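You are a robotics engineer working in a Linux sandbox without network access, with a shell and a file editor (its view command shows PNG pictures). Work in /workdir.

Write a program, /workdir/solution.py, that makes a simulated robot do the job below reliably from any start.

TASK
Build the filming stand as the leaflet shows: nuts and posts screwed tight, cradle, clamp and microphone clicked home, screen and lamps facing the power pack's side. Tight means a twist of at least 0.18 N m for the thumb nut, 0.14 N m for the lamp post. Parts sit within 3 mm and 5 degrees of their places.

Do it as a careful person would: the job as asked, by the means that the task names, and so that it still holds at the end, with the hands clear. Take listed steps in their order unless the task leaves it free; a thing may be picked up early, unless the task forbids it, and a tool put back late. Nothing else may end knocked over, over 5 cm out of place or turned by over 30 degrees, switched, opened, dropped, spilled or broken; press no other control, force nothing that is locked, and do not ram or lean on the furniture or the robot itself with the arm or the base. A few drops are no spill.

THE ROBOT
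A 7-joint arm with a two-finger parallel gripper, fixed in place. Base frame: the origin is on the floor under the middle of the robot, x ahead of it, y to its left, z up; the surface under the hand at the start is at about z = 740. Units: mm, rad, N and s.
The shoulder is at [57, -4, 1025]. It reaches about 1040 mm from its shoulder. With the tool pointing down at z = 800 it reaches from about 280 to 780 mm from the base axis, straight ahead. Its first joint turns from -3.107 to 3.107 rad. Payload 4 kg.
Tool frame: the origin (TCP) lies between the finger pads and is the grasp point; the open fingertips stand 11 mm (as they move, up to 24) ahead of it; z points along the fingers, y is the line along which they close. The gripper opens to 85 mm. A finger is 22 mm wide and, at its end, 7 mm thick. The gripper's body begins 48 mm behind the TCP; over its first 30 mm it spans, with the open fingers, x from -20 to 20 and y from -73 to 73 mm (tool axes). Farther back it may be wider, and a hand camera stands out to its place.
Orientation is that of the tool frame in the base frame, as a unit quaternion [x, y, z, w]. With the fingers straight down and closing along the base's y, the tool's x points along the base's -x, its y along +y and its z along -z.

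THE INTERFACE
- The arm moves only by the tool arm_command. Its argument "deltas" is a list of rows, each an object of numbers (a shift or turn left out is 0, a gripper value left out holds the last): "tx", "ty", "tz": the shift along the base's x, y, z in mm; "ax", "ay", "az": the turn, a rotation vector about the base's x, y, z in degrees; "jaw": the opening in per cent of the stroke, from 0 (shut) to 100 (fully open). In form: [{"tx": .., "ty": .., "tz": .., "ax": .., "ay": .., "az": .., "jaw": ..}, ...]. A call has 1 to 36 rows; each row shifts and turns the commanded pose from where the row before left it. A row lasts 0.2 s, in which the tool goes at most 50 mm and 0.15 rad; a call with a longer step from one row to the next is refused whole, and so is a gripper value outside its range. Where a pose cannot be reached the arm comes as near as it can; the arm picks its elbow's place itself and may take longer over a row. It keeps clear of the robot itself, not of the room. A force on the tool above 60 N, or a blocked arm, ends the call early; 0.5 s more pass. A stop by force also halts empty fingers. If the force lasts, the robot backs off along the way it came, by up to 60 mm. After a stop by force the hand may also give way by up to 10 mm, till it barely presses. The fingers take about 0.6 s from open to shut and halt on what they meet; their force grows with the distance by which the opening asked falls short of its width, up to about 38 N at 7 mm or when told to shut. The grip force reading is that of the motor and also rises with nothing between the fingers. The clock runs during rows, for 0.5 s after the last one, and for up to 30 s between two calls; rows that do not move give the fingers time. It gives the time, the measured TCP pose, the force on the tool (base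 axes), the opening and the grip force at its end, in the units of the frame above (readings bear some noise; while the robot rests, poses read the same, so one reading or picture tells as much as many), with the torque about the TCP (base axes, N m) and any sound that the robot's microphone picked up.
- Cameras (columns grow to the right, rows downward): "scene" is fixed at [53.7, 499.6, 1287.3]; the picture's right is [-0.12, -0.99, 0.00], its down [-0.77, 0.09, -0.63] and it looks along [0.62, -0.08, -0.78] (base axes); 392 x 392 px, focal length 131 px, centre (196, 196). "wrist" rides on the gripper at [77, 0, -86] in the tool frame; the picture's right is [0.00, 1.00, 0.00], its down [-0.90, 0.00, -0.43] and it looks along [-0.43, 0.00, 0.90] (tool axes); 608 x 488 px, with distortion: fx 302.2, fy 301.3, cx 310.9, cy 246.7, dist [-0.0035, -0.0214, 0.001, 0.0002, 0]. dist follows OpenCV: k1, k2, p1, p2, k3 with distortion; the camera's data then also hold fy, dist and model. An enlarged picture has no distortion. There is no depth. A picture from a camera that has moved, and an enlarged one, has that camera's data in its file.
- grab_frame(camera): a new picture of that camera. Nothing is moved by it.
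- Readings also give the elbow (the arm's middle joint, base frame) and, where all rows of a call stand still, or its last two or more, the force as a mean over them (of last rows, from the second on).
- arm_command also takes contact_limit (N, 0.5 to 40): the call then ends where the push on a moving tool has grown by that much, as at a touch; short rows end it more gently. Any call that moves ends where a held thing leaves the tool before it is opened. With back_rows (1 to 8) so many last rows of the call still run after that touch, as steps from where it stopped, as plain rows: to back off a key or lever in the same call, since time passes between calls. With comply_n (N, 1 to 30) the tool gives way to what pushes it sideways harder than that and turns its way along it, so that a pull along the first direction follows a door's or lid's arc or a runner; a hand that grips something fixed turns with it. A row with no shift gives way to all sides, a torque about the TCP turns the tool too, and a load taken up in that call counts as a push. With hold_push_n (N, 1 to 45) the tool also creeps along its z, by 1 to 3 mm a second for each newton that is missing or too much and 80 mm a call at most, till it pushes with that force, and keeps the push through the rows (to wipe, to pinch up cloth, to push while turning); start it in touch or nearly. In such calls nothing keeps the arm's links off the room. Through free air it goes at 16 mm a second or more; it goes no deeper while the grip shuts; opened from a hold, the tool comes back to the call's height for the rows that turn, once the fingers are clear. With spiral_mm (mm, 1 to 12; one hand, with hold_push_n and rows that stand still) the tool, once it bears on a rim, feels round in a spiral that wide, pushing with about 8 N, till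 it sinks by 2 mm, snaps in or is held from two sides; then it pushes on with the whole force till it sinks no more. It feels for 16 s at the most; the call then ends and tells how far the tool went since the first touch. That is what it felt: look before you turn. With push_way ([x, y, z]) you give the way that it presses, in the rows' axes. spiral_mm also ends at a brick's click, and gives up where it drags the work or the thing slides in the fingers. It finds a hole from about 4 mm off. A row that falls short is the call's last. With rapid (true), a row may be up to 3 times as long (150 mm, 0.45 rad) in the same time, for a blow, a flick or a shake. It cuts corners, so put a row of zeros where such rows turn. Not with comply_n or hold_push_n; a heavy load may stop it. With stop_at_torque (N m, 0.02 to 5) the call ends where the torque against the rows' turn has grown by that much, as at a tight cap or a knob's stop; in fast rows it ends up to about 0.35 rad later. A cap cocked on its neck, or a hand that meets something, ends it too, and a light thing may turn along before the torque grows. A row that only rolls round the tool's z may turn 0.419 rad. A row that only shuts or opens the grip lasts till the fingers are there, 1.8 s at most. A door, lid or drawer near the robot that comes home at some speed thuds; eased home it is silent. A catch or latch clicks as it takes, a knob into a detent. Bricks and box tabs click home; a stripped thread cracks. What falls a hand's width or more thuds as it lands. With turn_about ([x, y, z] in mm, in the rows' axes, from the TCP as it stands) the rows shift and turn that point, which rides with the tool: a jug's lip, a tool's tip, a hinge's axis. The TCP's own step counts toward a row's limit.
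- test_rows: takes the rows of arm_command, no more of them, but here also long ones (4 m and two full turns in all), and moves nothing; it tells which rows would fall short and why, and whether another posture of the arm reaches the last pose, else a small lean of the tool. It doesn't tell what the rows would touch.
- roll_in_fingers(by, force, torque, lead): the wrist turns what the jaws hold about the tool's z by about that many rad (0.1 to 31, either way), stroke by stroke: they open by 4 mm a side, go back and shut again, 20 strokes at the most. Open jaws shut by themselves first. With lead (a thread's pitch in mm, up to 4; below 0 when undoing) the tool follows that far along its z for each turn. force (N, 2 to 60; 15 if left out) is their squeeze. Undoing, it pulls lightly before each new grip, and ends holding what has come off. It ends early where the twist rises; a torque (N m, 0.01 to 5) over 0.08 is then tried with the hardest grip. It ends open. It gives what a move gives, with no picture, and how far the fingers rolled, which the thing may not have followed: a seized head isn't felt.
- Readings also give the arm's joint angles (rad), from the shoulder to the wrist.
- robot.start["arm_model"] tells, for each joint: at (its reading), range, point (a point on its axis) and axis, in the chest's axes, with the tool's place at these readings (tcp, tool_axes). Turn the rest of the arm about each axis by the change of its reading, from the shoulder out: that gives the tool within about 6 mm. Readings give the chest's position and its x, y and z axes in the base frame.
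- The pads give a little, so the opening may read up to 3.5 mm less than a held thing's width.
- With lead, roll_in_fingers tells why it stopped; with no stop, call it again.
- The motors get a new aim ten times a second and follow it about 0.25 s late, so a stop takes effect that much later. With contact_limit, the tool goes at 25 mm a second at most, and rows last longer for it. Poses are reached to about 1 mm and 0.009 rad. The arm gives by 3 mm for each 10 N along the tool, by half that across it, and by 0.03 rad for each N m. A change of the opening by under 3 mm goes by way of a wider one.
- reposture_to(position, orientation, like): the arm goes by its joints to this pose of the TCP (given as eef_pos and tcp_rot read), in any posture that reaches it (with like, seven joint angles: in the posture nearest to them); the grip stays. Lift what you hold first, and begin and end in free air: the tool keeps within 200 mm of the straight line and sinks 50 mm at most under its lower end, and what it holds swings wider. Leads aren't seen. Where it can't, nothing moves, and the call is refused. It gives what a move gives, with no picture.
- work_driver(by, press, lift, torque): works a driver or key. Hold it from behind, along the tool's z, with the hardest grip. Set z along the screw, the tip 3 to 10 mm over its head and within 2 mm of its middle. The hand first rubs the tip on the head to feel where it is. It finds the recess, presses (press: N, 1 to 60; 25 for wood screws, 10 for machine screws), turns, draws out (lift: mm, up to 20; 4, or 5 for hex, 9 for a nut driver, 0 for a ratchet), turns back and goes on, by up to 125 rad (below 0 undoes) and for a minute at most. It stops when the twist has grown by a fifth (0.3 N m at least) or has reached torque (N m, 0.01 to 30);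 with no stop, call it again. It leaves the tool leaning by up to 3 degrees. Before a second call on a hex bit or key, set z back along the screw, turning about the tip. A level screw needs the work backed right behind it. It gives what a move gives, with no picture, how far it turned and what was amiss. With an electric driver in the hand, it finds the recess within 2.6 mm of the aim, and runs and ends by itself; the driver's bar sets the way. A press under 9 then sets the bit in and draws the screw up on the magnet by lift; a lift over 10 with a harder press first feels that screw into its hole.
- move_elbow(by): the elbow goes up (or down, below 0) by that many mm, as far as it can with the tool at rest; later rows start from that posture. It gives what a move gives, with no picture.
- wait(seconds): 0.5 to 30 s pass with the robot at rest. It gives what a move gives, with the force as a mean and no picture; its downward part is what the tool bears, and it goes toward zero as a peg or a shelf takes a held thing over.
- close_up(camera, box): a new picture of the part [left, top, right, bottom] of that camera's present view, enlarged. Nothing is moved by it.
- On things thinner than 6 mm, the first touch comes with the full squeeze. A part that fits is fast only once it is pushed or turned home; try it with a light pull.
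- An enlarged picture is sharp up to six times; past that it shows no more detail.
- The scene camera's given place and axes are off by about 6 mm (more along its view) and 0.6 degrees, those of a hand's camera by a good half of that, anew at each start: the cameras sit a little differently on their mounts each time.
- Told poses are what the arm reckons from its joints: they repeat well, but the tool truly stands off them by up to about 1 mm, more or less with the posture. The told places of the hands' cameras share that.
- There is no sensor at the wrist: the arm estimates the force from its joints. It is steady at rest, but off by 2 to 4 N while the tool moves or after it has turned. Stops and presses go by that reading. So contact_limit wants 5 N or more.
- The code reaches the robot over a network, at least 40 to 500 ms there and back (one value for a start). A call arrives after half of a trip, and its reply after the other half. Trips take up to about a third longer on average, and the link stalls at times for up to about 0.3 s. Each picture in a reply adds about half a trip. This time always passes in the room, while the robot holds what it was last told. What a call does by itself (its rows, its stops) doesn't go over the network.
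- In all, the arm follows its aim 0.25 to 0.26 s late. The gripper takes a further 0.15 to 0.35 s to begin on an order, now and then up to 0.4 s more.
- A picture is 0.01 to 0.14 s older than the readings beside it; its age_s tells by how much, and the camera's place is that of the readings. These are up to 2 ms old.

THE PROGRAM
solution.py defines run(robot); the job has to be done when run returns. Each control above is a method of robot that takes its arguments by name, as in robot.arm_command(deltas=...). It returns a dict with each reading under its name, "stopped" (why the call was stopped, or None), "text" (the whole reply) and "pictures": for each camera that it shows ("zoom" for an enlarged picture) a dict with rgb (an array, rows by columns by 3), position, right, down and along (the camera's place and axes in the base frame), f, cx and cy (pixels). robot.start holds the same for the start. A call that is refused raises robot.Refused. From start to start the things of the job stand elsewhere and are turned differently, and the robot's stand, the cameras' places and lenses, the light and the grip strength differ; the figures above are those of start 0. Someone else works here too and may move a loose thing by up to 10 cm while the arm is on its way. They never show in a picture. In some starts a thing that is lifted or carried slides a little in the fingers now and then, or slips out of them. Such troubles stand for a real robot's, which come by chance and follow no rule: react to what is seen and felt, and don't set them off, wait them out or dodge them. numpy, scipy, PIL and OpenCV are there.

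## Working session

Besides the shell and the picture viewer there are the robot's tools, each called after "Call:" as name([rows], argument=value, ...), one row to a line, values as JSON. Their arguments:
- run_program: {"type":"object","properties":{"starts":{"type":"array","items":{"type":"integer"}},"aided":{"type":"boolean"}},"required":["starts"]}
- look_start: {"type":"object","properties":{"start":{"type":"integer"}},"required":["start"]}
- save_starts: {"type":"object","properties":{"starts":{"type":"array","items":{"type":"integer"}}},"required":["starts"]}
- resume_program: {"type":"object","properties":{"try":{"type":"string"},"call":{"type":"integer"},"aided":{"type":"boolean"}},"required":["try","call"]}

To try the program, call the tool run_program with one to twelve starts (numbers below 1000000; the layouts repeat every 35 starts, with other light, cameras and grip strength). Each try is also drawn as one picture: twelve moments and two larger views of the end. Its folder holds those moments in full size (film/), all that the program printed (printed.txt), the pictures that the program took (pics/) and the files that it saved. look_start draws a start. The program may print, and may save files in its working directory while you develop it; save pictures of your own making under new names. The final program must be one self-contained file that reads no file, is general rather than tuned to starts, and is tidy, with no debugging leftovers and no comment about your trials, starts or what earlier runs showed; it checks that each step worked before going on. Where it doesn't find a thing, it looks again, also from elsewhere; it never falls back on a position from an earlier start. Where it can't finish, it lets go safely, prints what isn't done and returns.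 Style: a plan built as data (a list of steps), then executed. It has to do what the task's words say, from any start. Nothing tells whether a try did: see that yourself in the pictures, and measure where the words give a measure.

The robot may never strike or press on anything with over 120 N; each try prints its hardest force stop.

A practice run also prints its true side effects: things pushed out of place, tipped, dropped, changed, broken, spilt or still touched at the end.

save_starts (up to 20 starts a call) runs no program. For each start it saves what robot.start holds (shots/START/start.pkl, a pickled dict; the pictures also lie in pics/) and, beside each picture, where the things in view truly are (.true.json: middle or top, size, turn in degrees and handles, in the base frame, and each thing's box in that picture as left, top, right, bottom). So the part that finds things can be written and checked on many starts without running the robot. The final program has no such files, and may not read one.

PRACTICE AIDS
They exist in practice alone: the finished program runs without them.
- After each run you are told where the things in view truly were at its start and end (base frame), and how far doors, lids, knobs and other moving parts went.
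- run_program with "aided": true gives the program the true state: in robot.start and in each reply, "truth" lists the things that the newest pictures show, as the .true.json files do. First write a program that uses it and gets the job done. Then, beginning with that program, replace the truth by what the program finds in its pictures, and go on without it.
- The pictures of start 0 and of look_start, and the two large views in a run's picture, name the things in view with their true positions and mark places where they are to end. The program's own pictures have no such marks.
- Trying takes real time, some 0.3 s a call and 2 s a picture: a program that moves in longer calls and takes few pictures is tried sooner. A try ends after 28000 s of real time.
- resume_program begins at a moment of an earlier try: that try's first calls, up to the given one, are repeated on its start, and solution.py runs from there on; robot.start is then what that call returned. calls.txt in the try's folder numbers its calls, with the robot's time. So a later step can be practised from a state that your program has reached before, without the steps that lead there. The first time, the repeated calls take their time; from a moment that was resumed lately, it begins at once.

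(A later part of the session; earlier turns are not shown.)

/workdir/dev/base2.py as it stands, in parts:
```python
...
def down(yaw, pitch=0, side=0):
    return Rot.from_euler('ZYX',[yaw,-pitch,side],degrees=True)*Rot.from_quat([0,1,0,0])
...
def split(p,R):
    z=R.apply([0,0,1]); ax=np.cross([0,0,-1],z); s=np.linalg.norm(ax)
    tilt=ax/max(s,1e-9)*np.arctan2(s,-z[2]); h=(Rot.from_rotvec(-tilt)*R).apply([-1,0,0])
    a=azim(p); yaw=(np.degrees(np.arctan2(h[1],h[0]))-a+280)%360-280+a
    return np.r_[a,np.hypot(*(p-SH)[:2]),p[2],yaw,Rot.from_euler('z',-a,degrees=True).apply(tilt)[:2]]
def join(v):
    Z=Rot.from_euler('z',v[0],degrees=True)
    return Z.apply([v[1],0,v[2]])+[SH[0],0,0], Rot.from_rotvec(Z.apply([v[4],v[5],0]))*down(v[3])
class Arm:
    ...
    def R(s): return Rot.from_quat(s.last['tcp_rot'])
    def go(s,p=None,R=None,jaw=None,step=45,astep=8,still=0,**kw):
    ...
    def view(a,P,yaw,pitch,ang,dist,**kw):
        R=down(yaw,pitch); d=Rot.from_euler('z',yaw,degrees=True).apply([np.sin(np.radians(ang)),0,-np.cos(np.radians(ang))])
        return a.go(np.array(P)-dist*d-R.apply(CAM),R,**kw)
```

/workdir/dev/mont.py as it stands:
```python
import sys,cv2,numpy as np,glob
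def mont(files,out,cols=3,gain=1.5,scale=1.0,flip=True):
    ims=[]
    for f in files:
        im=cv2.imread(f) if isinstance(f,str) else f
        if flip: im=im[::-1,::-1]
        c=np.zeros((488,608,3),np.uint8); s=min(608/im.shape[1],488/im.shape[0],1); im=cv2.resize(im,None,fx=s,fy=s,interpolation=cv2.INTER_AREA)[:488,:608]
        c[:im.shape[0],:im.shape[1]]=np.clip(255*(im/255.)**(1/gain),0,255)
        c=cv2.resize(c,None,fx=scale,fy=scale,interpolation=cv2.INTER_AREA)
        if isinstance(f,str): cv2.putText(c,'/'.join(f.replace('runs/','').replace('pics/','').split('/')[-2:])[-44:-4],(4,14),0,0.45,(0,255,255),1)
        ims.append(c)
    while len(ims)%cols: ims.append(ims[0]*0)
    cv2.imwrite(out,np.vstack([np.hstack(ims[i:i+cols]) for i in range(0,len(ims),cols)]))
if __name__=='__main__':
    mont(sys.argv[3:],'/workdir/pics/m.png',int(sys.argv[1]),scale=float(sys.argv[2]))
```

View /workdir/pics/m.png

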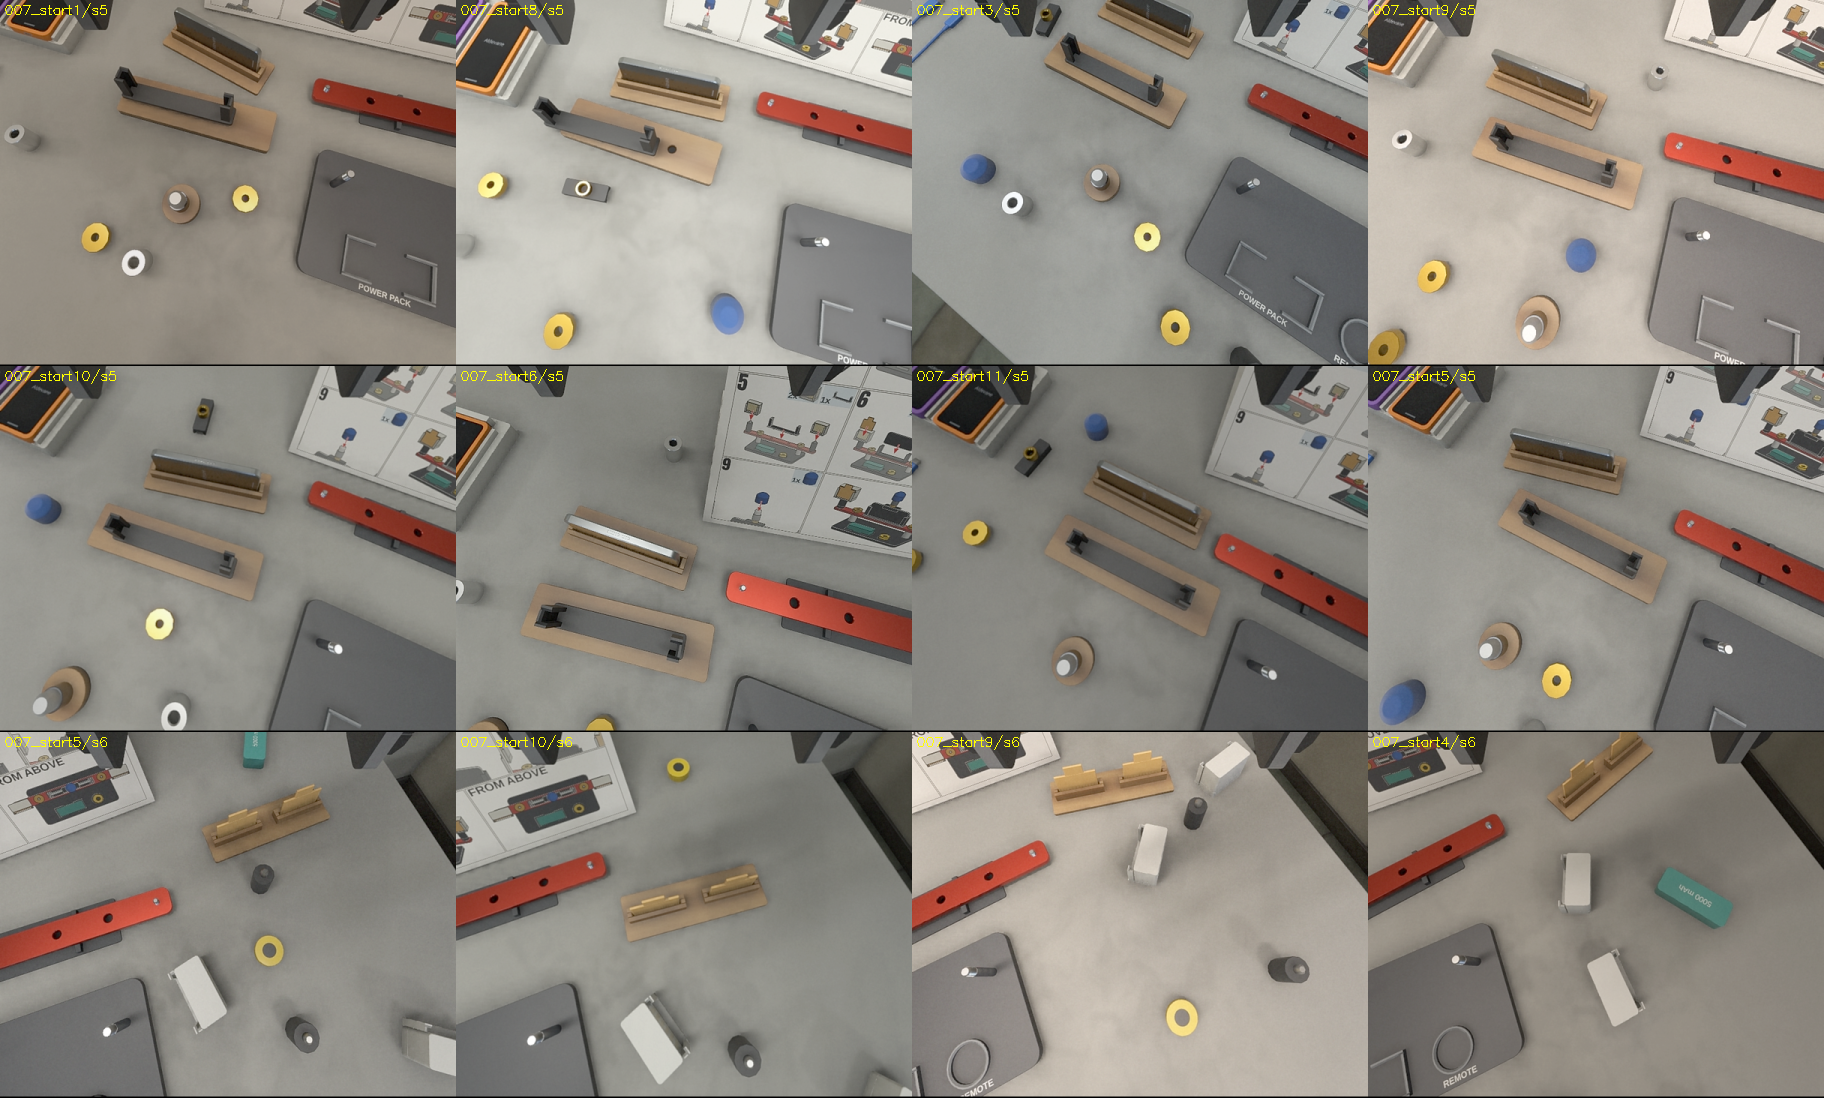

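```bash
cd /workdir && cat >> dev/base2.py <<'E'
_log=open('log.txt','w')
def print(*a):
    _log.write(' '.join(map(str,a))+'\n'); _log.flush()
E
cat dev/base2.py > solution.py; cat >> solution.py <<'E'
def run(robot):
    a=Arm(robot)
    def rep(tag,r): print(tag,r['time'],r['eef_pos'],r['tcp_rot'],r['force'],r['wrist_torque'],r['joint angles'],r['gripper_width'],r['finger_force'])
    def cam():
        c=robot.close_up(camera='wrist',box=[200,200,400,360])['pictures']['zoom']; print('   cam',c['position'],c['along'],c['right'],c['age_s'])
    for P in ([450,300,950],[520,100,950]):
        a.go(P,down(0)); cam(); cam()
        for i in range(3): rep('wait',robot.wait(seconds=0.5)); cam()
    for i in range(3): rep('zero',robot.arm_command(deltas=[{'tx':0}]))
    for i in range(10): rep('x+.2',robot.arm_command(deltas=[{'tx':0.2},{'tx':0},{'tx':0}]))
    cam()
    for i in range(6): rep('y+.5',robot.arm_command(deltas=[{'ty':0.5},{'tx':0},{'tx':0}]))
    cam()
    for j in (80,60,40,20,10,0,100): rep(f'jaw{j}',robot.arm_command(deltas=[{'jaw':j}]))
    r=robot.test_rows(deltas=[{'tx':100},{'tx':100},{'tx':100},{'az':60}]); print(r)
    r=robot.test_rows(deltas=[{'tx':10}]); print(r)
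E
```

```text
(no output)
```

Call:
run_program(starts=[7])

```text
start 7: the program ran to its end; ended at 42 s after 48 calls; force stops 0; side effects: none; picture: runs/008_start7/film.png
truly, at the start (base frame, mm): cross bar middle [503.0, 419.0, 759.0], turned -45.0 degrees; spacer tube middle [90.0, 588.0, 757.0], turned 36.0 degrees; video lamp middle [301.0, 234.0, 764.0], turned -156.0 degrees; warm filter middle [653.0, 183.0, 775.0], turned -13.0 degrees; spacer tube middle [187.0, 334.0, 757.0], turned -90.0 degrees; video lamp middle [529.0, 132.0, 764.0], turned -11.0 degrees; warm filter middle [735.0, 165.0, 775.0], turned -13.0 degrees; filming phone middle [313.0, 652.0, 774.0], turned -50.0 degrees; foam windscreen middle [84.0, 383.0, 755.0], turned 55.0 degrees; power pack middle [603.0, 56.0, 752.0], turned 178.0 degrees; shutter remote middle [625.0, 397.0, 747.0], turned 152.0 degrees; thumb nut middle [94.0, 443.0, 747.0], turned 32.0 degrees; lamp post middle [267.0, 318.0, 768.0], turned 110.0 degrees; thumb nut middle [99.0, 515.0, 747.0], turned -47.0 degrees; lamp post middle [398.0, 105.0, 768.0], turned -6.0 degrees; phone cradle middle [243.0, 563.0, 771.0], turned -43.0 degrees
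truly, at the end (base frame, mm): cross bar middle [503.0, 419.0, 759.0], turned -45.0 degrees; spacer tube middle [90.0, 588.0, 757.0], turned 36.0 degrees; video lamp middle [301.0, 234.0, 764.0], turned -156.0 degrees; warm filter middle [653.0, 183.0, 775.0], turned -13.0 degrees; spacer tube middle [187.0, 334.0, 757.0], turned -90.0 degrees; video lamp middle [529.0, 132.0, 764.0], turned -11.0 degrees; warm filter middle [735.0, 165.0, 775.0], turned -13.0 degrees; filming phone middle [313.0, 652.0, 774.0], turned -50.0 degrees; foam windscreen middle [84.0, 383.0, 755.0], turned 55.0 degrees; power pack middle [603.0, 56.0, 752.0], turned 178.0 degrees; shutter remote middle [625.0, 397.0, 747.0], turned 152.0 degrees; thumb nut middle [94.0, 443.0, 747.0], turned 32.0 degrees; lamp post middle [267.0, 318.0, 768.0], turned 110.0 degrees; thumb nut middle [99.0, 515.0, 747.0], turned -47.0 degrees; lamp post middle [398.0, 105.0, 768.0], turned -6.0 degrees; phone cradle middle [243.0, 563.0, 771.0], turned -43.0 degrees
```

```bash
cd /workdir/runs/; cat 008_start7/log.txt | cut -c1-900
```

```text
go [450. 300. 950.] err [ 0.7 -1.5  0.2] [0.   0.   0.11] None [0.166, 0.661, -0.843, 1.47, 0.506, 1.237, 2.073] [0.8, 1.5, 0.2] 2.7
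   cam [ 375.3  297.9 1037. ] [ 0.4303  0.0011 -0.9027] [-7.e-04  1.e+00  8.e-04] 0.029
   cam [ 375.3  297.9 1036.9] [ 0.4303  0.0011 -0.9027] [-7.e-04  1.e+00  8.e-04] 0.029
wait 4.0 [450.7, 298.5, 950.2] [-0.001, 1.0, 0.0, 0.0] [0.0, 1.9, 0.1] [-0.26, 0.05, -0.09] [0.166, 0.661, -0.843, 1.47, 0.506, 1.237, 2.073] 85.2 0.1
   cam [ 375.3  297.9 1036.9] [ 4.304e-01  9.000e-04 -9.027e-01] [-6.e-04  1.e+00  6.e-04] 0.038
wait 5.2 [450.7, 298.5, 950.2] [-0.001, 1.0, 0.0, 0.0] [-0.5, 1.5, 0.8] [-0.24, -0.05, -0.11] [0.166, 0.661, -0.843, 1.47, 0.506, 1.237, 2.073] 85.2 0.1
   cam [ 375.3  297.9 1036.9] [ 4.303e-01  8.000e-04 -9.027e-01] [-6.e-04  1.e+00  6.e-04] 0.047
wait 6.3 [450.7, 298.5, 950.2] [-0.001, 1.0, 0.0, 0.0] [-0.4, 1.5, 0.4] [-0.23, -0.08, -0.13] [0.166, 0.661, -0.843, 1.47, 0.506, 1.237, 2.073] 85.2 0.1
   cam [ 375.3  297.9 1036.9] [ 4.303e-01  9.000e-04 -9.027e-01] [-6.e-04  1.e+00  6.e-04] 0.046
go [520. 100. 950.] err [-0.4  1.3 -0.2] [0.   0.   0.11] None [-0.312, 0.627, -0.874, 1.546, 0.503, 1.206, 2.492] [1.2, 1.3, 0.6] 8.8
   cam [ 443.8  100.7 1036.6] [ 4.306e-01  3.000e-04 -9.026e-01] [-1.1e-03  1.0e+00 -2.0e-04] 0.035
   cam [ 443.8  100.6 1036.6] [ 4.305e-01  4.000e-04 -9.027e-01] [-1.e-03  1.e+00 -1.e-04] 0.034
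wait 10.0 [519.6, 101.2, 949.7] [-0.001, 1.0, 0.0, 0.0] [0.4, 0.9, 0.8] [-0.18, 0.11, -0.1] [-0.312, 0.627, -0.874, 1.546, 0.503, 1.206, 2.492] 85.2 0.1
   cam [ 443.8  100.6 1036.6] [ 4.305e-01  5.000e-04 -9.026e-01] [-7.e-04  1.e+00  2.e-04] 0.034
wait 11.2 [519.6, 101.2, 949.7] [-0.001, 1.0, 0.0, 0.0] [0.6, 0.8, 0.7] [-0.16, 0.14, -0.1] [-0.312, 0.627, -0.874, 1.546, 0.503, 1.206, 2.492] 85.2 0.0
   cam [ 443.8  100.6 1036.6] [ 4.305e-01  5.000e-04 -9.026e-01] [-7.e-04  1.e+00  2.e-04] 0.033
wait 12.4 [519.6, 101.2, 949.7] [-0.001, 1.0, 0.0, 0.0] [0.0, 1.1, 0.5] [-0.18, 0.06, -0.1] [-0.312, 0.627, -0.874, 1.546, 0.503, 1.206, 2.492] 85.2 0.1
   cam [ 443.9  100.6 1036.6] [ 4.305e-01  5.000e-04 -9.026e-01] [-7.e-04  1.e+00  2.e-04] 0.046
zero 13.2 [519.6, 101.2, 949.7] [-0.001, 1.0, 0.0, 0.0] [-0.3, 1.4, 0.2] [-0.22, 0.03, -0.1] [-0.312, 0.627, -0.874, 1.546, 0.503, 1.206, 2.492] 85.2 0.1
zero 14.0 [519.6, 101.2, 949.7] [-0.001, 1.0, 0.0, 0.0] [-0.3, 1.3, 0.0] [-0.18, 0.01, -0.06] [-0.312, 0.627, -0.874, 1.546, 0.503, 1.206, 2.492] 85.2 0.0
zero 14.8 [519.6, 101.2, 949.7] [-0.001, 1.0, 0.0, 0.0] [-0.1, 1.1, 0.0] [-0.15, 0.04, -0.08] [-0.312, 0.627, -0.874, 1.546, 0.503, 1.206, 2.492] 85.2 0.1
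x+.2 15.9 [519.6, 101.2, 949.7] [-0.001, 1.0, 0.0, 0.0] [0.3, 0.8, 0.2] [-0.11, 0.11, -0.06] [-0.312, 0.627, -0.874, 1.546, 0.503, 1.206, 2.492] 85.2 0.0
x+.2 17.1 [519.6, 101.2, 949.7] [-0.001, 1.0, 0.0, 0.0] [0.5, 0.3, 0.3] [-0.04, 0.1, -0.06] [-0.312, 0.627, -0.874, 1.546, 0.503, 1.206, 2.492] 85.2 0.0
x+.2 18.3 [519.6, 101.2, 949.7] [-0.001, 1.0, 0.0, 0.0] [0.5, 0.5, 0.6] [-0.1, 0.12, -0.06] [-0.312, 0.627, -0.874, 1.546, 0.503, 1.206, 2.492] 85.2 0.0
x+.2 19.4 [519.6, 101.2, 949.7] [-0.001, 1.0, 0.0, 0.0] [0.3, 0.2, 0.8] [-0.01, 0.1, -0.08] [-0.312, 0.627, -0.874, 1.546, 0.503, 1.206, 2.492] 85.2 0.1
x+.2 20.6 [519.6, 101.2, 949.7] [-0.001, 1.0, 0.0, 0.0] [-0.2, 0.5, 1.1] [-0.06, 0.0, -0.05] [-0.312, 0.627, -0.874, 1.546, 0.503, 1.206, 2.492] 85.2 0.0
x+.2 21.7 [520.1, 101.2, 949.9] [-0.001, 1.0, 0.0, 0.0] [0.5, 0.5, -0.1] [-0.06, 0.09, -0.09] [-0.312, 0.628, -0.874, 1.545, 0.503, 1.208, 2.492] 85.2 0.0
x+.2 22.9 [520.2, 101.3, 949.9] [-0.001, 1.0, 0.0, 0.0] [0.9, 0.3, -0.2] [-0.1, 0.14, -0.12] [-0.312, 0.628, -0.874, 1.545, 0.503, 1.208, 2.492] 85.2 0.0
x+.2 24.1 [520.2, 101.3, 949.9] [-0.001, 1.0, 0.0, 0.0] [0.9, 0.7, -0.2] [-0.15, 0.16, -0.15] [-0.312, 0.628, -0.874, 1.545, 0.503, 1.208, 2.492] 85.2 0.1
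x+.2 25.2 [521.2, 101.4, 949.8] [-0.001, 1.0, 0.0, 0.0] [1.2, 1.3, 0.4] [-0.23, 0.22, -0.12] [-0.311, 0.63, -0.874, 1.541, 0.504, 1.21, 2.492] 85.2 0.2
x+.2 26.4 [521.3, 101.4, 949.9] [-0.001, 1.0, 0.0, 0.0] [1.0, 1.7, 0.9] [-0.26, 0.2, -0.14] [-0.311, 0.63, -0.874, 1.541, 0.504, 1.21, 2.492] 85.2 0.0
   cam [ 445.5  100.5 1036.8] [ 4.305e-01  3.000e-04 -9.026e-01] [-4.e-04  1.e+00  1.e-04] 0.037
y+.5 27.7 [521.3, 101.4, 949.9] [-0.001, 1.0, 0.0, 0.0] [0.7, 1.0, 0.7] [-0.19, 0.15, -0.14] [-0.311, 0.63, -0.874, 1.541, 0.504, 1.21, 2.492] 85.2 0.1
y+.5 28.8 [521.3, 102.1, 949.8] [-0.001, 1.0, 0.0, 0.0] [0.9, 0.8, 0.2] [-0.16, 0.19, -0.11] [-0.309, 0.63, -0.874, 1.539, 0.504, 1.21, 2.491] 85.2 0.1
y+.5 30.0 [521.3, 102.1, 949.9] [-0.001, 1.0, 0.0, 0.0] [0.3, 1.5, 0.6] [-0.24, 0.15, -0.1] [-0.309, 0.63, -0.874, 1.539, 0.504, 1.21, 2.491] 85.2 0.2
y+.5 31.2 [521.3, 103.3, 950.2] [-0.001, 1.0, 0.0, 0.0] [1.4, 0.1, 0.1] [0.06, 0.21, -0.15] [-0.305, 0.63, -0.874, 1.539, 0.504, 1.21, 2.489] 85.2 0.1
y+.5 32.3 [521.3, 103.3, 950.3] [-0.001, 1.0, 0.0, 0.0] [1.3, 0.1, -0.2] [0.04, 0.21, -0.15] [-0.305, 0.63, -0.874, 1.539, 0.504, 1.21, 2.489] 85.2 0.0
y+.5 33.5 [521.4, 104.4, 949.7] [-0.001, 1.0, 0.0, 0.0] [0.4, -1.1, 0.7] [0.12, 0.08, -0.05] [-0.304, 0.632, -0.873, 1.538, 0.504, 1.211, 2.487] 85.2 0.1
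   cam [ 445.6  103.5 1036.9] [ 4.302e-01  6.000e-04 -9.027e-01] [-6.e-04  1.e+00  4.e-04] 0.046
jaw80 34.8 [521.4, 104.4, 949.8] [0.003, 1.0, 0.0, 0.0] [0.3, 0.3, -0.2] [-0.12, 0.0, -0.03] [-0.302, 0.63, -0.871, 1.538, 0.503, 1.21, 2.48] 68.0 0.1
jaw60 35.9 [521.4, 104.4, 949.8] [0.003, 1.0, 0.0, 0.0] [0.3, 0.6, -0.7] [-0.15, 0.02, -0.02] [-0.302, 0.63, -0.871, 1.538, 0.503, 1.21, 2.48] 51.2 0.1
jaw40 37.1 [521.4, 104.4, 949.8] [0.003, 1.0, 0.0, 0.0] [0.5, 1.0, -1.0] [-0.2, 0.03, -0.01] [-0.302, 0.63, -0.871, 1.538, 0.503, 1.21, 2.48] 34.0 0.1
jaw20 38.3 [521.4, 104.4, 949.8] [0.003, 1.0, 0.0, 0.0] [0.5, 0.9, -1.0] [-0.22, 0.02, 0.0] [-0.302, 0.63, -0.871, 1.538, 0.503, 1.21, 2.48] 17.2 0.0
jaw10 39.4 [521.4, 104.4, 949.8] [0.003, 1.0, 0.0, 0.0] [0.3, 1.1, -0.4] [-0.23, 0.0, -0.02] [-0.302, 0.63, -0.871, 1.538, 0.503, 1.21, 2.48] 8.4 0.1
jaw0 40.6 [521.4, 104.4, 949.8] [0.003, 1.0, 0.0, 0.0] [0.3, 0.8, -0.1] [-0.19, -0.01, -0.05] [-0.302, 0.63, -0.871, 1.538, 0.503, 1.21, 2.48] 0.0 20.1
jaw100 42.2 [521.4, 104.4, 949.8] [0.003, 1.0, 0.0, 0.0] [0.4, 0.9, -0.5] [-0.22, 0.03, -0.05] [-0.302, 0.63, -0.871, 1.538, 0.503, 1.21, 2.48] 85.2 0.0
{'stopped': None, 'text': 'would fall short: row 3, 4 (row 3: joint 4 at its end (1 is at the shoulder); short by 71.0 mm and 0.0 rad; no clear posture reaches the last pose from here; it does with the tool turned by [-0.262, -0.454, 0.0] rad about the base axes)', 'would fall short': 'row 3, 4 (row 3: joint 4 at its end (1 is at the shoulder); short by 71.0 mm and 0.0 rad; no clear posture reaches the last pose from here; it does with the tool turned by [-0.262, -0.454, 0.0] rad about the base axes)', 'pictures': {}}
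{'stopped': None, 'text': 'every row is in reach', 'every row is in reach': '', 'pictures': {}}
```

```bash
cd /workdir && python3 - <<'E'
import pickle,glob,numpy as np,cv2
from scipy.spatial.transform import Rotation as Rot
np.set_printoptions(suppress=True,linewidth=200)
a=np.radians(25.5); M=np.array([[0,1,0],[-np.cos(a),0,-np.sin(a)],[-np.sin(a),0,np.cos(a)]]).T
for s in range(12):
    A=[];b=[];e=[]
    for f in sorted(glob.glob(f'/workdir/runs/007_start{s}/[sc]?.pkl')):
        d=pickle.load(open(f,'rb')); c=d['cam']; Rc=np.c_[c['right'],c['down'],c['along']]; R=Rc@M.T
        e.append((Rot.from_matrix(R)*Rot.from_quat(d['last']['tcp_rot']).inv()).as_rotvec(degrees=True))
        A.append(np.c_[R[:,:2],np.eye(3)]); b.append(c['position']-d['last']['eef_pos']+86.7*R[:,2])
    A=np.vstack(A);b=np.hstack(b);x=np.linalg.lstsq(A,b)[0]
    print(s,x.round(2),(A@x-b).reshape(-1,3).std(0).round(2),np.mean(e,0).round(2),np.std(e,0).round(2),d['last']['chest position'])
E
```

```text
0 [76.8  -0.02  0.85 -0.86  0.11] [0.31 0.32 0.31] [ 0.05 -0.04 -0.01] [0.08 0.07 0.08] [-0.1, 0.0, 1025.0]
1 [76.54  0.11  0.5  -1.19 -0.02] [0.24 0.48 0.32] [-0.06  0.07 -0.01] [0.16 0.08 0.12] [-0.2, 0.1, 1024.6]
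2 [76.86 -0.16 -0.79 -0.68 -0.1 ] [0.28 0.2  0.25] [-0.1  0.  -0. ] [0.14 0.12 0.09] [0.1, -0.1, 1024.8]
3 [76.89 -0.07  0.69  1.02  0.06] [0.2  0.23 0.21] [-0.    0.08 -0.03] [0.12 0.11 0.1 ] [-0.1, 0.0, 1024.7]
4 [76.85 -0.25  0.61  1.25  0.26] [0.43 0.29 0.28] [ 0.05  0.02 -0.05] [0.12 0.08 0.08] [0.2, 0.1, 1024.7]
5 [76.68 -0.12 -0.98 -0.34 -0.11] [0.28 0.23 0.24] [-0.02  0.07 -0.03] [0.07 0.08 0.05] [-0.2, -0.0, 1024.8]
6 [77.01 -0.04  1.25  0.73  0.25] [0.2  0.19 0.23] [-0.02 -0.11  0.05] [0.1  0.11 0.09] [-0.0, -0.1, 1024.9]
7 [76.85 -0.07  1.07 -0.85  0.08] [0.26 0.24 0.18] [-0.01  0.04 -0.02] [0.06 0.07 0.08] [-0.1, 0.2, 1024.7]
8 [76.84  0.02  1.04  0.42  0.19] [0.2  0.37 0.27] [-0.03  0.11 -0.02] [0.06 0.1  0.06] [0.1, -0.0, 1024.9]
9 [76.86 -0.21  0.75  1.04 -0.11] [0.24 0.29 0.41] [ 0.05  0.12 -0.03] [0.11 0.09 0.1 ] [-0.0, 0.0, 1024.7]
10 [76.69  0.32  0.03  0.68 -0.27] [0.16 0.17 0.22] [-0.06  0.07  0.2 ] [0.04 0.03 0.04] [-0.0, -0.1, 1024.7]
11 [76.9   0.09  0.16 -0.95 -0.07] [0.43 0.33 0.17] [-0.01  0.02  0.06] [0.09 0.09 0.07] [-0.0, 0.0, 1024.8]
```

```bash
cd /workdir && mkdir -p src && cat > src/a_geometry.py <<'E'
"""Builds the filming stand of the leaflet with a one-armed robot and its wrist camera.

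Every thing is known as a small solid model. Its pose is found by laying the model's
outline on the edges in the pictures. PLAN lists the leaflet's steps; run() works it off.
Lengths are in mm and angles in degrees; a pose is a 4 x 4 matrix.
"""
from dataclasses import dataclass, field

import cv2
import numpy as np
from scipy.spatial import ConvexHull
from scipy.spatial.transform import Rotation


# ---------------------------------------------------------------- poses

def shift(x=0.0, y=0.0, z=0.0):
    pose = np.eye(4)
    pose[:3, 3] = x, y, z
    return pose


def turn(x=0.0, y=0.0, z=0.0):
    """The pose that turns by this rotation vector."""
    pose = np.eye(4)
    pose[:3, :3] = cv2.Rodrigues(np.radians([x, y, z]).astype(float))[0]
    return pose


def inverse(pose):
    back = np.eye(4)
    back[:3, :3] = pose[:3, :3].T
    back[:3, 3] = -pose[:3, 3] @ pose[:3, :3]
    return back


def carry(pose, points):
    """Points given in the pose's own frame, in the outer frame."""
    return np.asarray(points, float) @ pose[:3, :3].T + pose[:3, 3]


def rotation_vector(pose):
    return Rotation.from_matrix(pose[:3, :3]).as_rotvec(degrees=True)


def difference(pose, origin):
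    """Shift and rotation vector, in the outer axes, that lead from origin to pose."""
    return np.r_[pose[:3, 3] - origin[:3, 3], rotation_vector(pose @ inverse(origin))]


def heading(vector):
    return float(np.degrees(np.arctan2(vector[1], vector[0])))


def wrapped(angle, period=360.0):
    return (angle + period / 2) % period - period / 2


def angle_between(a, b):
    return float(np.degrees(np.arctan2(np.linalg.norm(np.cross(a, b)), np.dot(a, b))))


def length(vector):
    return float(np.linalg.norm(vector))


# ---------------------------------------------------------------- solid models

class Solid:
    """A convex piece of a thing. A mark (a hole or a print) is a flat piece on a surface."""

    def __init__(self, corners, colour=None, mark=False):
        self.corners = np.asarray(corners, float)
        self.colour, self.mark = colour, mark
        hull = ConvexHull(self.corners)
        self.planes = hull.equations[np.unique(hull.equations.round(4), axis=0, return_index=True)[1]]
        self.triangles = self.corners[hull.simplices]
        self.normals = hull.equations[:, :3]
        self.edges = [(*self.corners[np.delete(hull.simplices[i], k)], self.normals[i], self.normals[j])
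                      for i, neighbours in enumerate(hull.neighbors) for k, j in enumerate(neighbours)
                      if j > i and self.normals[i] @ self.normals[j] < 0.9999]

    def moved(self, pose):
        return Solid(carry(pose, self.corners), self.colour, self.mark)

    def hides(self, points, eye):
        """Which of the points lie behind or within this piece, seen from the eye."""
        height = points @ self.planes[:, :3].T + self.planes[:, 3] + 0.03
        rise = (eye - points) @ self.planes[:, :3].T
        crossing = -height / np.where(np.abs(rise) < 1e-9, 1e-9, rise)
        enters = np.where(rise <= -1e-9, crossing, 0).max(axis=1)
        leaves = np.where(rise > -1e-9, crossing, 1).min(axis=1)
        return np.maximum(enters, 0) < leaves


class Shape:
    """A thing's pieces, with sample points on their edges and on their faces."""

    def __init__(self, solids, spacing):
        self.solids = solids
        corners = np.vstack([s.corners for s in solids])
        self.corners = corners[ConvexHull(corners).vertices]
        self.low, self.high = corners.min(axis=0), corners.max(axis=0)
        self.middle = (self.low + self.high) / 2
        self.radius = np.linalg.norm(corners - self.middle, axis=1).max()
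        self._sample_edges(spacing)
        self._sample_faces()

    def _sample_edges(self, spacing):
        rows = []
        for solid in self.solids:
            for a, b, one, other in solid.edges:
                span = length(b - a)
                if span < 0.3 or (solid.mark and max(one[2], other[2]) < 0.9):
                    continue
                count = max(1, round(span / spacing))
                rows += [np.r_[a + (b - a) * (i + 0.5) / count, (b - a) / count, one, other] for i in range(count)]
        self.points, self.strokes, self.one_side, self.other_side = np.split(np.array(rows), 4, axis=1)
        self.sharp = (self.one_side * self.other_side).sum(axis=1) < 0.8

    def _sample_faces(self, count=500):
        solids = [s for s in self.solids if s.colour] or self.solids
        triangles = np.vstack([s.triangles for s in solids])
        areas = np.linalg.norm(np.cross(triangles[:, 1] - triangles[:, 0], triangles[:, 2] - triangles[:, 0]), axis=1)
        chosen = np.searchsorted(np.cumsum(areas) / areas.sum(), (np.arange(count) + 0.5) / count)
        shares = np.random.default_rng(0).dirichlet([1, 1, 1], count)
        self.spots = (triangles[chosen] * shares[:, :, None]).sum(axis=1)
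        self.spot_normals = np.vstack([s.normals for s in solids])[chosen]
        self.spot_colours = np.array([s.colour for s in solids for _ in s.normals])[chosen]

    def hides(self, points, eye):
        hidden = np.zeros(len(points), bool)
        for solid in self.solids:
            hidden[~hidden] = solid.hides(points[~hidden], eye)
        return hidden

    def outline(self, eye):
        """Points and strokes of the edges that are seen from the eye."""
        sight = eye - self.points
        one = (sight * self.one_side).sum(axis=1) > 0
        other = (sight * self.other_side).sum(axis=1) > 0
        drawn = np.flatnonzero((one != other) | (one & self.sharp))
        drawn = drawn[~self.hides(self.points[drawn], eye)]
        return self.points[drawn], self.strokes[drawn]

    def surface(self, eye):
        """Points and colours of the faces that are seen from the eye."""
        facing = np.flatnonzero(((eye - self.spots) * self.spot_normals).sum(axis=1) > 0)
        facing = facing[~self.hides(self.spots[facing], eye)]
        return self.spots[facing], self.spot_colours[facing]

    def distance(self, points):
        """About how far the points are from the thing; never more than they truly are."""
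        return np.min([(points @ s.planes[:, :3].T + s.planes[:, 3]).max(axis=1)
                       for s in self.solids if not s.mark], axis=0)


def box(xs, ys, zs, colour=None):
    return Solid([(x, y, z) for x in xs for y in ys for z in zs], colour)


def slab(long, wide, corner, zs, colour=None):
    """A box about the z axis with rounded upright edges."""
    arc = np.radians(np.linspace(0, 90, 5))
    return Solid([(sx * (long / 2 - corner * (1 - np.cos(a))), sy * (wide / 2 - corner * (1 - np.sin(a))), z)
                  for sx in (-1, 1) for sy in (-1, 1) for a in arc for z in zs], colour)


def lathe(profile, colour=None, at=(0.0, 0.0), sides=24, mark=False):
    """An upright round piece with this list of (radius, height)."""
    angles = np.arange(sides) * 2 * np.pi / sides
    return Solid([(at[0] + r * np.cos(a), at[1] + r * np.sin(a), z) for r, z in profile for a in angles], colour, mark)


def disc(radius, z, colour=None, at=(0.0, 0.0), sides=24):
    return lathe([(radius, z - 0.1), (radius, z + 0.1)], colour, at, sides, mark=True)


def mirrored(solids, axis=0):
    """The pieces together with their mirror images."""
    flip = np.eye(4)
    flip[axis, axis] = -1
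    return list(solids) + [s.moved(flip) for s in solids]

E
cat > src/c_vision.py <<'E'

# ---------------------------------------------------------------- pictures

CAMERA_IN_TOOL = shift(76.8, 0, -86.7) @ turn(y=-25.5) @ turn(z=90)


class Mount:
    """How the wrist camera truly sits, against its told pose."""

    def __init__(self):
        self.pose = np.eye(4)


class View:
    """An enlarged (hence undistorted) picture of the wrist camera."""

    def __init__(self, picture, mount, opening):
        self.rgb = picture["rgb"]
        self.size = np.array(self.rgb.shape[1::-1])
        self.focal = picture["f"]
        self.centre = np.array([picture["cx"], picture["cy"]]) - 0.5
        self.told = shift(*picture["position"])
        self.told[:3, :3] = Rotation.from_matrix(np.c_[picture["right"], picture["down"], picture["along"]]).as_matrix()
        self.tool = self.told @ inverse(CAMERA_IN_TOOL)
        self.mount = mount
        self.fingers = [(FINGER, self.tool @ pose) for pose in finger_poses(opening)]
        self.tone = np.log(cv2.GaussianBlur(self.rgb.astype(np.float32), (0, 0), 0.8) + 20)
        self.grain = float(np.median(np.abs(self.tone[:, 2:] - self.tone[:, :-2]))) / 2

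    @property
    def pose(self):
        return self.told @ self.mount.pose

    def eye(self, frame):
        return carry(inverse(frame), self.pose[:3, 3])

    def project(self, points):
        """Pixels and depths of points in the base frame."""
        local = carry(inverse(self.pose), points)
        depth = np.maximum(local[..., 2], 1.0)
        return local[..., :2] / depth[..., None] * self.focal + self.centre, depth

    def ground(self, pixels, z):
        """Where the rays through these pixels meet the level z."""
        pose = self.pose
        rays = np.c_[(pixels - self.centre) / self.focal, np.ones(len(pixels))] @ pose[:3, :3].T
        return pose[:3, 3] + rays * ((z - pose[2, 3]) / np.minimum(rays[:, 2:], -1e-3))

    def shows(self, points, screens=()):
        """Which points are in the picture and not behind one of the screens, (shape, pose) each."""
        pixels, _ = self.project(points)
        seen = ((pixels > 2) & (pixels < self.size - 3)).all(axis=-1)
        for shape, pose in screens:
            seen[seen] = ~shape.hides(carry(inverse(pose), points[seen]), self.eye(pose))
        return seen

    def sample(self, image, pixels):
        flat = pixels.reshape(len(pixels), -1, 2).astype(np.float32)
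        found = cv2.remap(image, flat, None, cv2.INTER_LINEAR, borderMode=cv2.BORDER_REPLICATE)
        return found.reshape(pixels.shape[:-1] + image.shape[2:])


class Trace:
    """A model's outline in one view, with the picture's edges within reach (mm) across it."""

    def __init__(self, view, shape, pose, reach, screens=()):
        points, strokes = shape.outline(view.eye(pose))
        points, strokes = carry(pose, points), strokes @ pose[:3, :3].T
        seen = view.shows(points, screens)
        self.share = seen.mean() if len(seen) else 0.0
        self.points = points[seen]
        if not seen.any():
            return
        self.pixels, depth = view.project(self.points)
        along = view.project(self.points + strokes[seen])[0] - self.pixels
        self.weights = np.linalg.norm(along, axis=1) + 1e-6
        along /= self.weights[:, None]
        self.weights /= self.weights.mean()
        across = along[:, ::-1] * [-1, 1]
        self.scale = view.focal / np.median(depth)
        slant = -((self.pixels - view.centre) * across).sum(axis=1) / view.focal
        self.slopes = np.c_[across, slant] @ view.pose[:3, :3].T * (view.focal / depth)[:, None]
        self._find_edges(view, along, across, int(reach * self.scale) + 4)

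    def _find_edges(self, view, along, across, span):
        steps = np.arange(-span - 2.0, span + 3)
        grid = (self.pixels[:, None, None] + across[:, None, None] * steps[None, :, None, None]
                + along[:, None, None] * np.array([-2.0, 0, 2])[None, None, :, None])
        tone = view.sample(view.tone, grid)
        profile = tone.mean(axis=2)
        slope = np.sqrt((((profile[:, 2:] - profile[:, :-2]) / 2) ** 2).mean(axis=2))
        skew = np.sqrt((((tone[:, 2:-2, 2] - tone[:, 2:-2, 0]) / 4) ** 2).mean(axis=2))
        before, here, after = slope[:, :-2], slope[:, 1:-1], slope[:, 2:]
        peak = (here > before) & (here >= after)
        self.offsets = steps[2:-2] + peak * (after - before) / np.maximum(4 * here - 2 * before - 2 * after, 1e-9)
        clear = np.maximum(here - 1.2 * skew - 1.2 * view.grain, 0) ** 2
        self.strengths = peak * clear / (clear + (0.008 + view.grain) ** 2)
        self.contrasts = np.minimum(here / 0.1, 1) ** 0.5

    def pull(self, moved, blur):
        """For each point, how far (pixels) the edges near it are, and how much that counts."""
        misses = self.offsets - moved[:, None]
        near = self.strengths * self.contrasts * np.exp(-0.5 * (misses / blur) ** 2)
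        total = near.sum(axis=1) + 1e-9
        return (near * misses).sum(axis=1) / total, self.weights * total / (total + 0.25)

    def hits(self):
        """For each point, how well an edge lies on it, from 0 to 1."""
        slack = 0.7 + 0.35 * self.scale
        return (self.strengths * np.exp(-0.5 * (self.offsets / slack) ** 2)).max(axis=1)


def leverage(trace, frame):
    """How far the outline moves across itself (pixels) for shifts and turns in the frame's axes."""
    slopes = trace.slopes @ frame[:3, :3]
    return np.c_[slopes, np.radians(np.cross(carry(inverse(frame), trace.points), slopes))]


def nudge(change):
    return shift(*change[:3]) @ turn(*change[3:])


def solve(terms, spread, strayed, blur):
    """The change that lays the traces on their edges; terms are (trace, leverage) each.

    spread tells how uncertain each unknown was, strayed how far it has been changed so far.
    """
    stiffness = 1 / np.maximum(spread, 1e-4) ** 2
    change = np.zeros(len(spread))
    for _ in range(4):
        matrix, vector = np.diag(stiffness), -stiffness * (strayed + change)
        for trace, lever in terms:
            width = max(blur * trace.scale, 0.8)
            misses, weights = trace.pull(lever @ change, width)
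            weighted = lever.T * weights / (width ** 2 * max(3.0, len(weights) / 60))
            matrix += weighted @ lever
            vector += weighted @ misses
        change += np.linalg.solve(matrix, vector)
    return change


def blurs(reach):
    """Ever narrower widths (mm) in which an edge draws the outline."""
    return [b for b in (5.0, 3.2, 2.0, 1.3, 0.8, 0.5) if b <= reach * 0.7] + [0.35, 0.3]


def fit(shape, pose, views, spread, reach=3.0, screens=(), frame=None):
    """Refines a pose. spread: how far it may be off, as shifts and turns in the frame's axes."""
    frame = pose if frame is None else frame
    within = inverse(frame) @ pose
    strayed = np.zeros(6)
    for blur in blurs(reach):
        traces = [Trace(v, shape, frame @ within, 3 * blur, [*v.fingers, *screens]) for v in views]
        change = solve([(t, leverage(t, frame)) for t in traces if t.share], np.array(spread, float), strayed, blur)
        strayed += change
        frame = frame @ nudge(change)
    return frame @ within


def edge_match(shape, pose, view, screens=()):
    """The share of the outline that lies on edges, and the share of it that is in view."""
    trace = Trace(view, shape, pose, 0.8, [*view.fingers, *screens])
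    return (float(np.average(trace.hits(), weights=trace.weights)) if trace.share else 0.0), trace.share

E
cat > src/b_models.py <<'E'

FINGER = Shape([box((-11, 11), (0, 7), (-38, 0)), box((-14, 14), (6, 30), (-75, -35))], 2.0)
def fingertip(opening):
    return -32.8 + np.sqrt(57.15 ** 2 - (opening / 2 - 5.5) ** 2)
def finger_poses(opening):
    return [turn(z=side) @ shift(0, opening / 2, fingertip(opening)) for side in (0, 180)]
FOOT = Shape([slab(230, 130, 12, (0, 12), "dark")], 4.0)
E
cat > dev/lib.py <<'E'
import glob,pickle,json,os,sys,time
for _f in sorted(glob.glob('/workdir/src/[a-d]_*.py')): exec(compile(open(_f).read(),_f,'exec'))
np.set_printoptions(suppress=True,linewidth=200,precision=2)
sys.path.insert(0,'/workdir/dev')
from mont import mont
def load(path,mount):
    d=pickle.load(open(path+'.pkl','rb'))
    if 'cam' in d:
        c=dict(d['cam']); c['rgb']=cv2.imread(path+'.png')[...,::-1].copy(); v=View(c,mount,d['last']['gripper_width']); v.truth=d['truth']
    else:
        v=View(list(d['pictures'].values())[0],mount,85.2); v.truth=d.get('truth')
    return v
def draw(v,items,scale=2,fing=True):
    im=cv2.resize(v.rgb[...,::-1],None,fx=scale,fy=scale,interpolation=cv2.INTER_CUBIC)
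    im=np.clip(255*(im/255.)**(1/1.6),0,255).astype(np.uint8)
    for sh,pose in items:
        t=Trace(v,sh,pose,1,v.fingers if fing else ())
        if not t.share: continue
        for p,h in zip(t.pixels,t.hits()):
            cv2.circle(im,tuple(np.round(((p+.5)*scale-.5)*16).astype(int)),16,(0,255,0) if h>.5 else (0,0,255),-1,cv2.LINE_AA,4)
    return im[::-1,::-1].copy()
def tile(ims,cols,out='/workdir/pics/m.png'):
    h=max(i.shape[0] for i in ims); w=max(i.shape[1] for i in ims)
    ims=[cv2.copyMakeBorder(i,0,h-i.shape[0],0,w-i.shape[1],0) for i in ims]
    while len(ims)%cols: ims.append(ims[0]*0)
    cv2.imwrite(out,np.vstack([np.hstack(ims[i:i+cols]) for i in range(0,len(ims),cols)]))
def rect(v,frame,xs,ys,ppm,grid=10):
    X,Y=np.meshgrid(np.arange(xs[0],xs[1],1/ppm),np.arange(ys[1],ys[0],-1/ppm))
    px,_=v.project(carry(frame,np.stack([X,Y,0*X],-1)))
    im=cv2.remap(v.rgb[...,::-1],px.astype(np.float32),None,cv2.INTER_CUBIC)
    im=np.clip(255*(im/255.)**(1/1.7),0,255).astype(np.uint8)
    gx=np.arange(np.ceil(xs[0]/grid)*grid,xs[1],grid); gy=np.arange(np.ceil(ys[0]/grid)*grid,ys[1],grid)
    for x in gx:
        cv2.putText(im,f'{x:g}',(int((x-xs[0])*ppm)-8,10),0,0.35,(0,255,255))
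        for y in gy: cv2.drawMarker(im,(int(round((x-xs[0])*ppm)),int(round((ys[1]-y)*ppm))),(255,255,0),cv2.MARKER_CROSS,4)
    for y in gy: cv2.putText(im,f'{y:g}',(0,int((ys[1]-y)*ppm)+4),0,0.35,(0,255,255))
    return im
def calib(items,mount,reach=5,fix=None):
    """items: [shape,pose,views,spread]"""
    n=len(items); strayed=np.zeros(6*n+6); spread=np.r_[np.hstack([i[3] for i in items]),4,4,4,.6,.6,.6]
    for blur in blurs(reach)+[.3]:
        terms=[]
        for k,(sh,pose,views,_) in enumerate(items):
            for v in views:
                t=Trace(v,sh,pose,3*blur,v.fingers)
                if not t.share: continue
                L=np.zeros((len(t.points),6*n+6)); L[:,6*k:6*k+6]=leverage(t,pose); L[:,-6:]=-leverage(t,v.pose); terms.append((t,L))
        ch=solve(terms,spread,strayed,blur); strayed+=ch
        for k in range(n): items[k][1]=items[k][1]@nudge(ch[6*k:6*k+6])
        mount.pose=mount.pose@nudge(ch[-6:])
def vec(p): return np.r_[p[:3,3],rotation_vector(p)]
E
cat > dev/t1.py <<'E'
exec(open('/workdir/dev/lib.py').read())
ims=[]
for s,F,y in [(2,[411,398],-45),(9,[447,362],-45),(6,[472,-10],-90),(11,[522,40],-90)]:
    m=Mount(); V=[load(f'runs/007_start{s}/{n}',m) for n in 'c0 c1 c2 s1 s2'.split()]
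    it=[[FOOT,shift(*F,740)@turn(z=y),V,[5,5,0,0,0,3]]]
    calib(it,m,8); print(s,vec(it[0][1]),vec(m.pose),[round(edge_match(FOOT,it[0][1],v)[0],2) for v in V])
    if s==2:
        ims=[rect(v,it[0][1]@shift(z=12),(-125,125),(-75,75),6) for v in V[:1]+V[2:3]]
tile(ims,1)
E
python3 dev/t1.py
```

```text
2 [410.64 397.3  740.    -0.     0.   -44.93] [-3.29 -0.18 -0.96 -0.19 -0.33 -0.07] [0.95, 0.96, 0.97, 0.89, 0.92]
9 [447.42 363.65 740.    -0.     0.   -45.04] [-1.82  0.01  7.21 -0.03  0.3   0.1 ] [0.95, 0.91, 0.95, 0.93, 0.95]
6 [473.91  -8.53 740.     0.    -0.   -89.76] [-2.07 -2.48 -0.32  0.28  0.04 -0.2 ] [0.96, 0.94, 0.88, 0.88, 0.88]
11 [521.98  38.89 740.    -0.     0.   -89.97] [0.7  1.13 0.83 0.22 0.22 0.02] [0.95, 0.92, 0.96, 0.92, 0.91]
```

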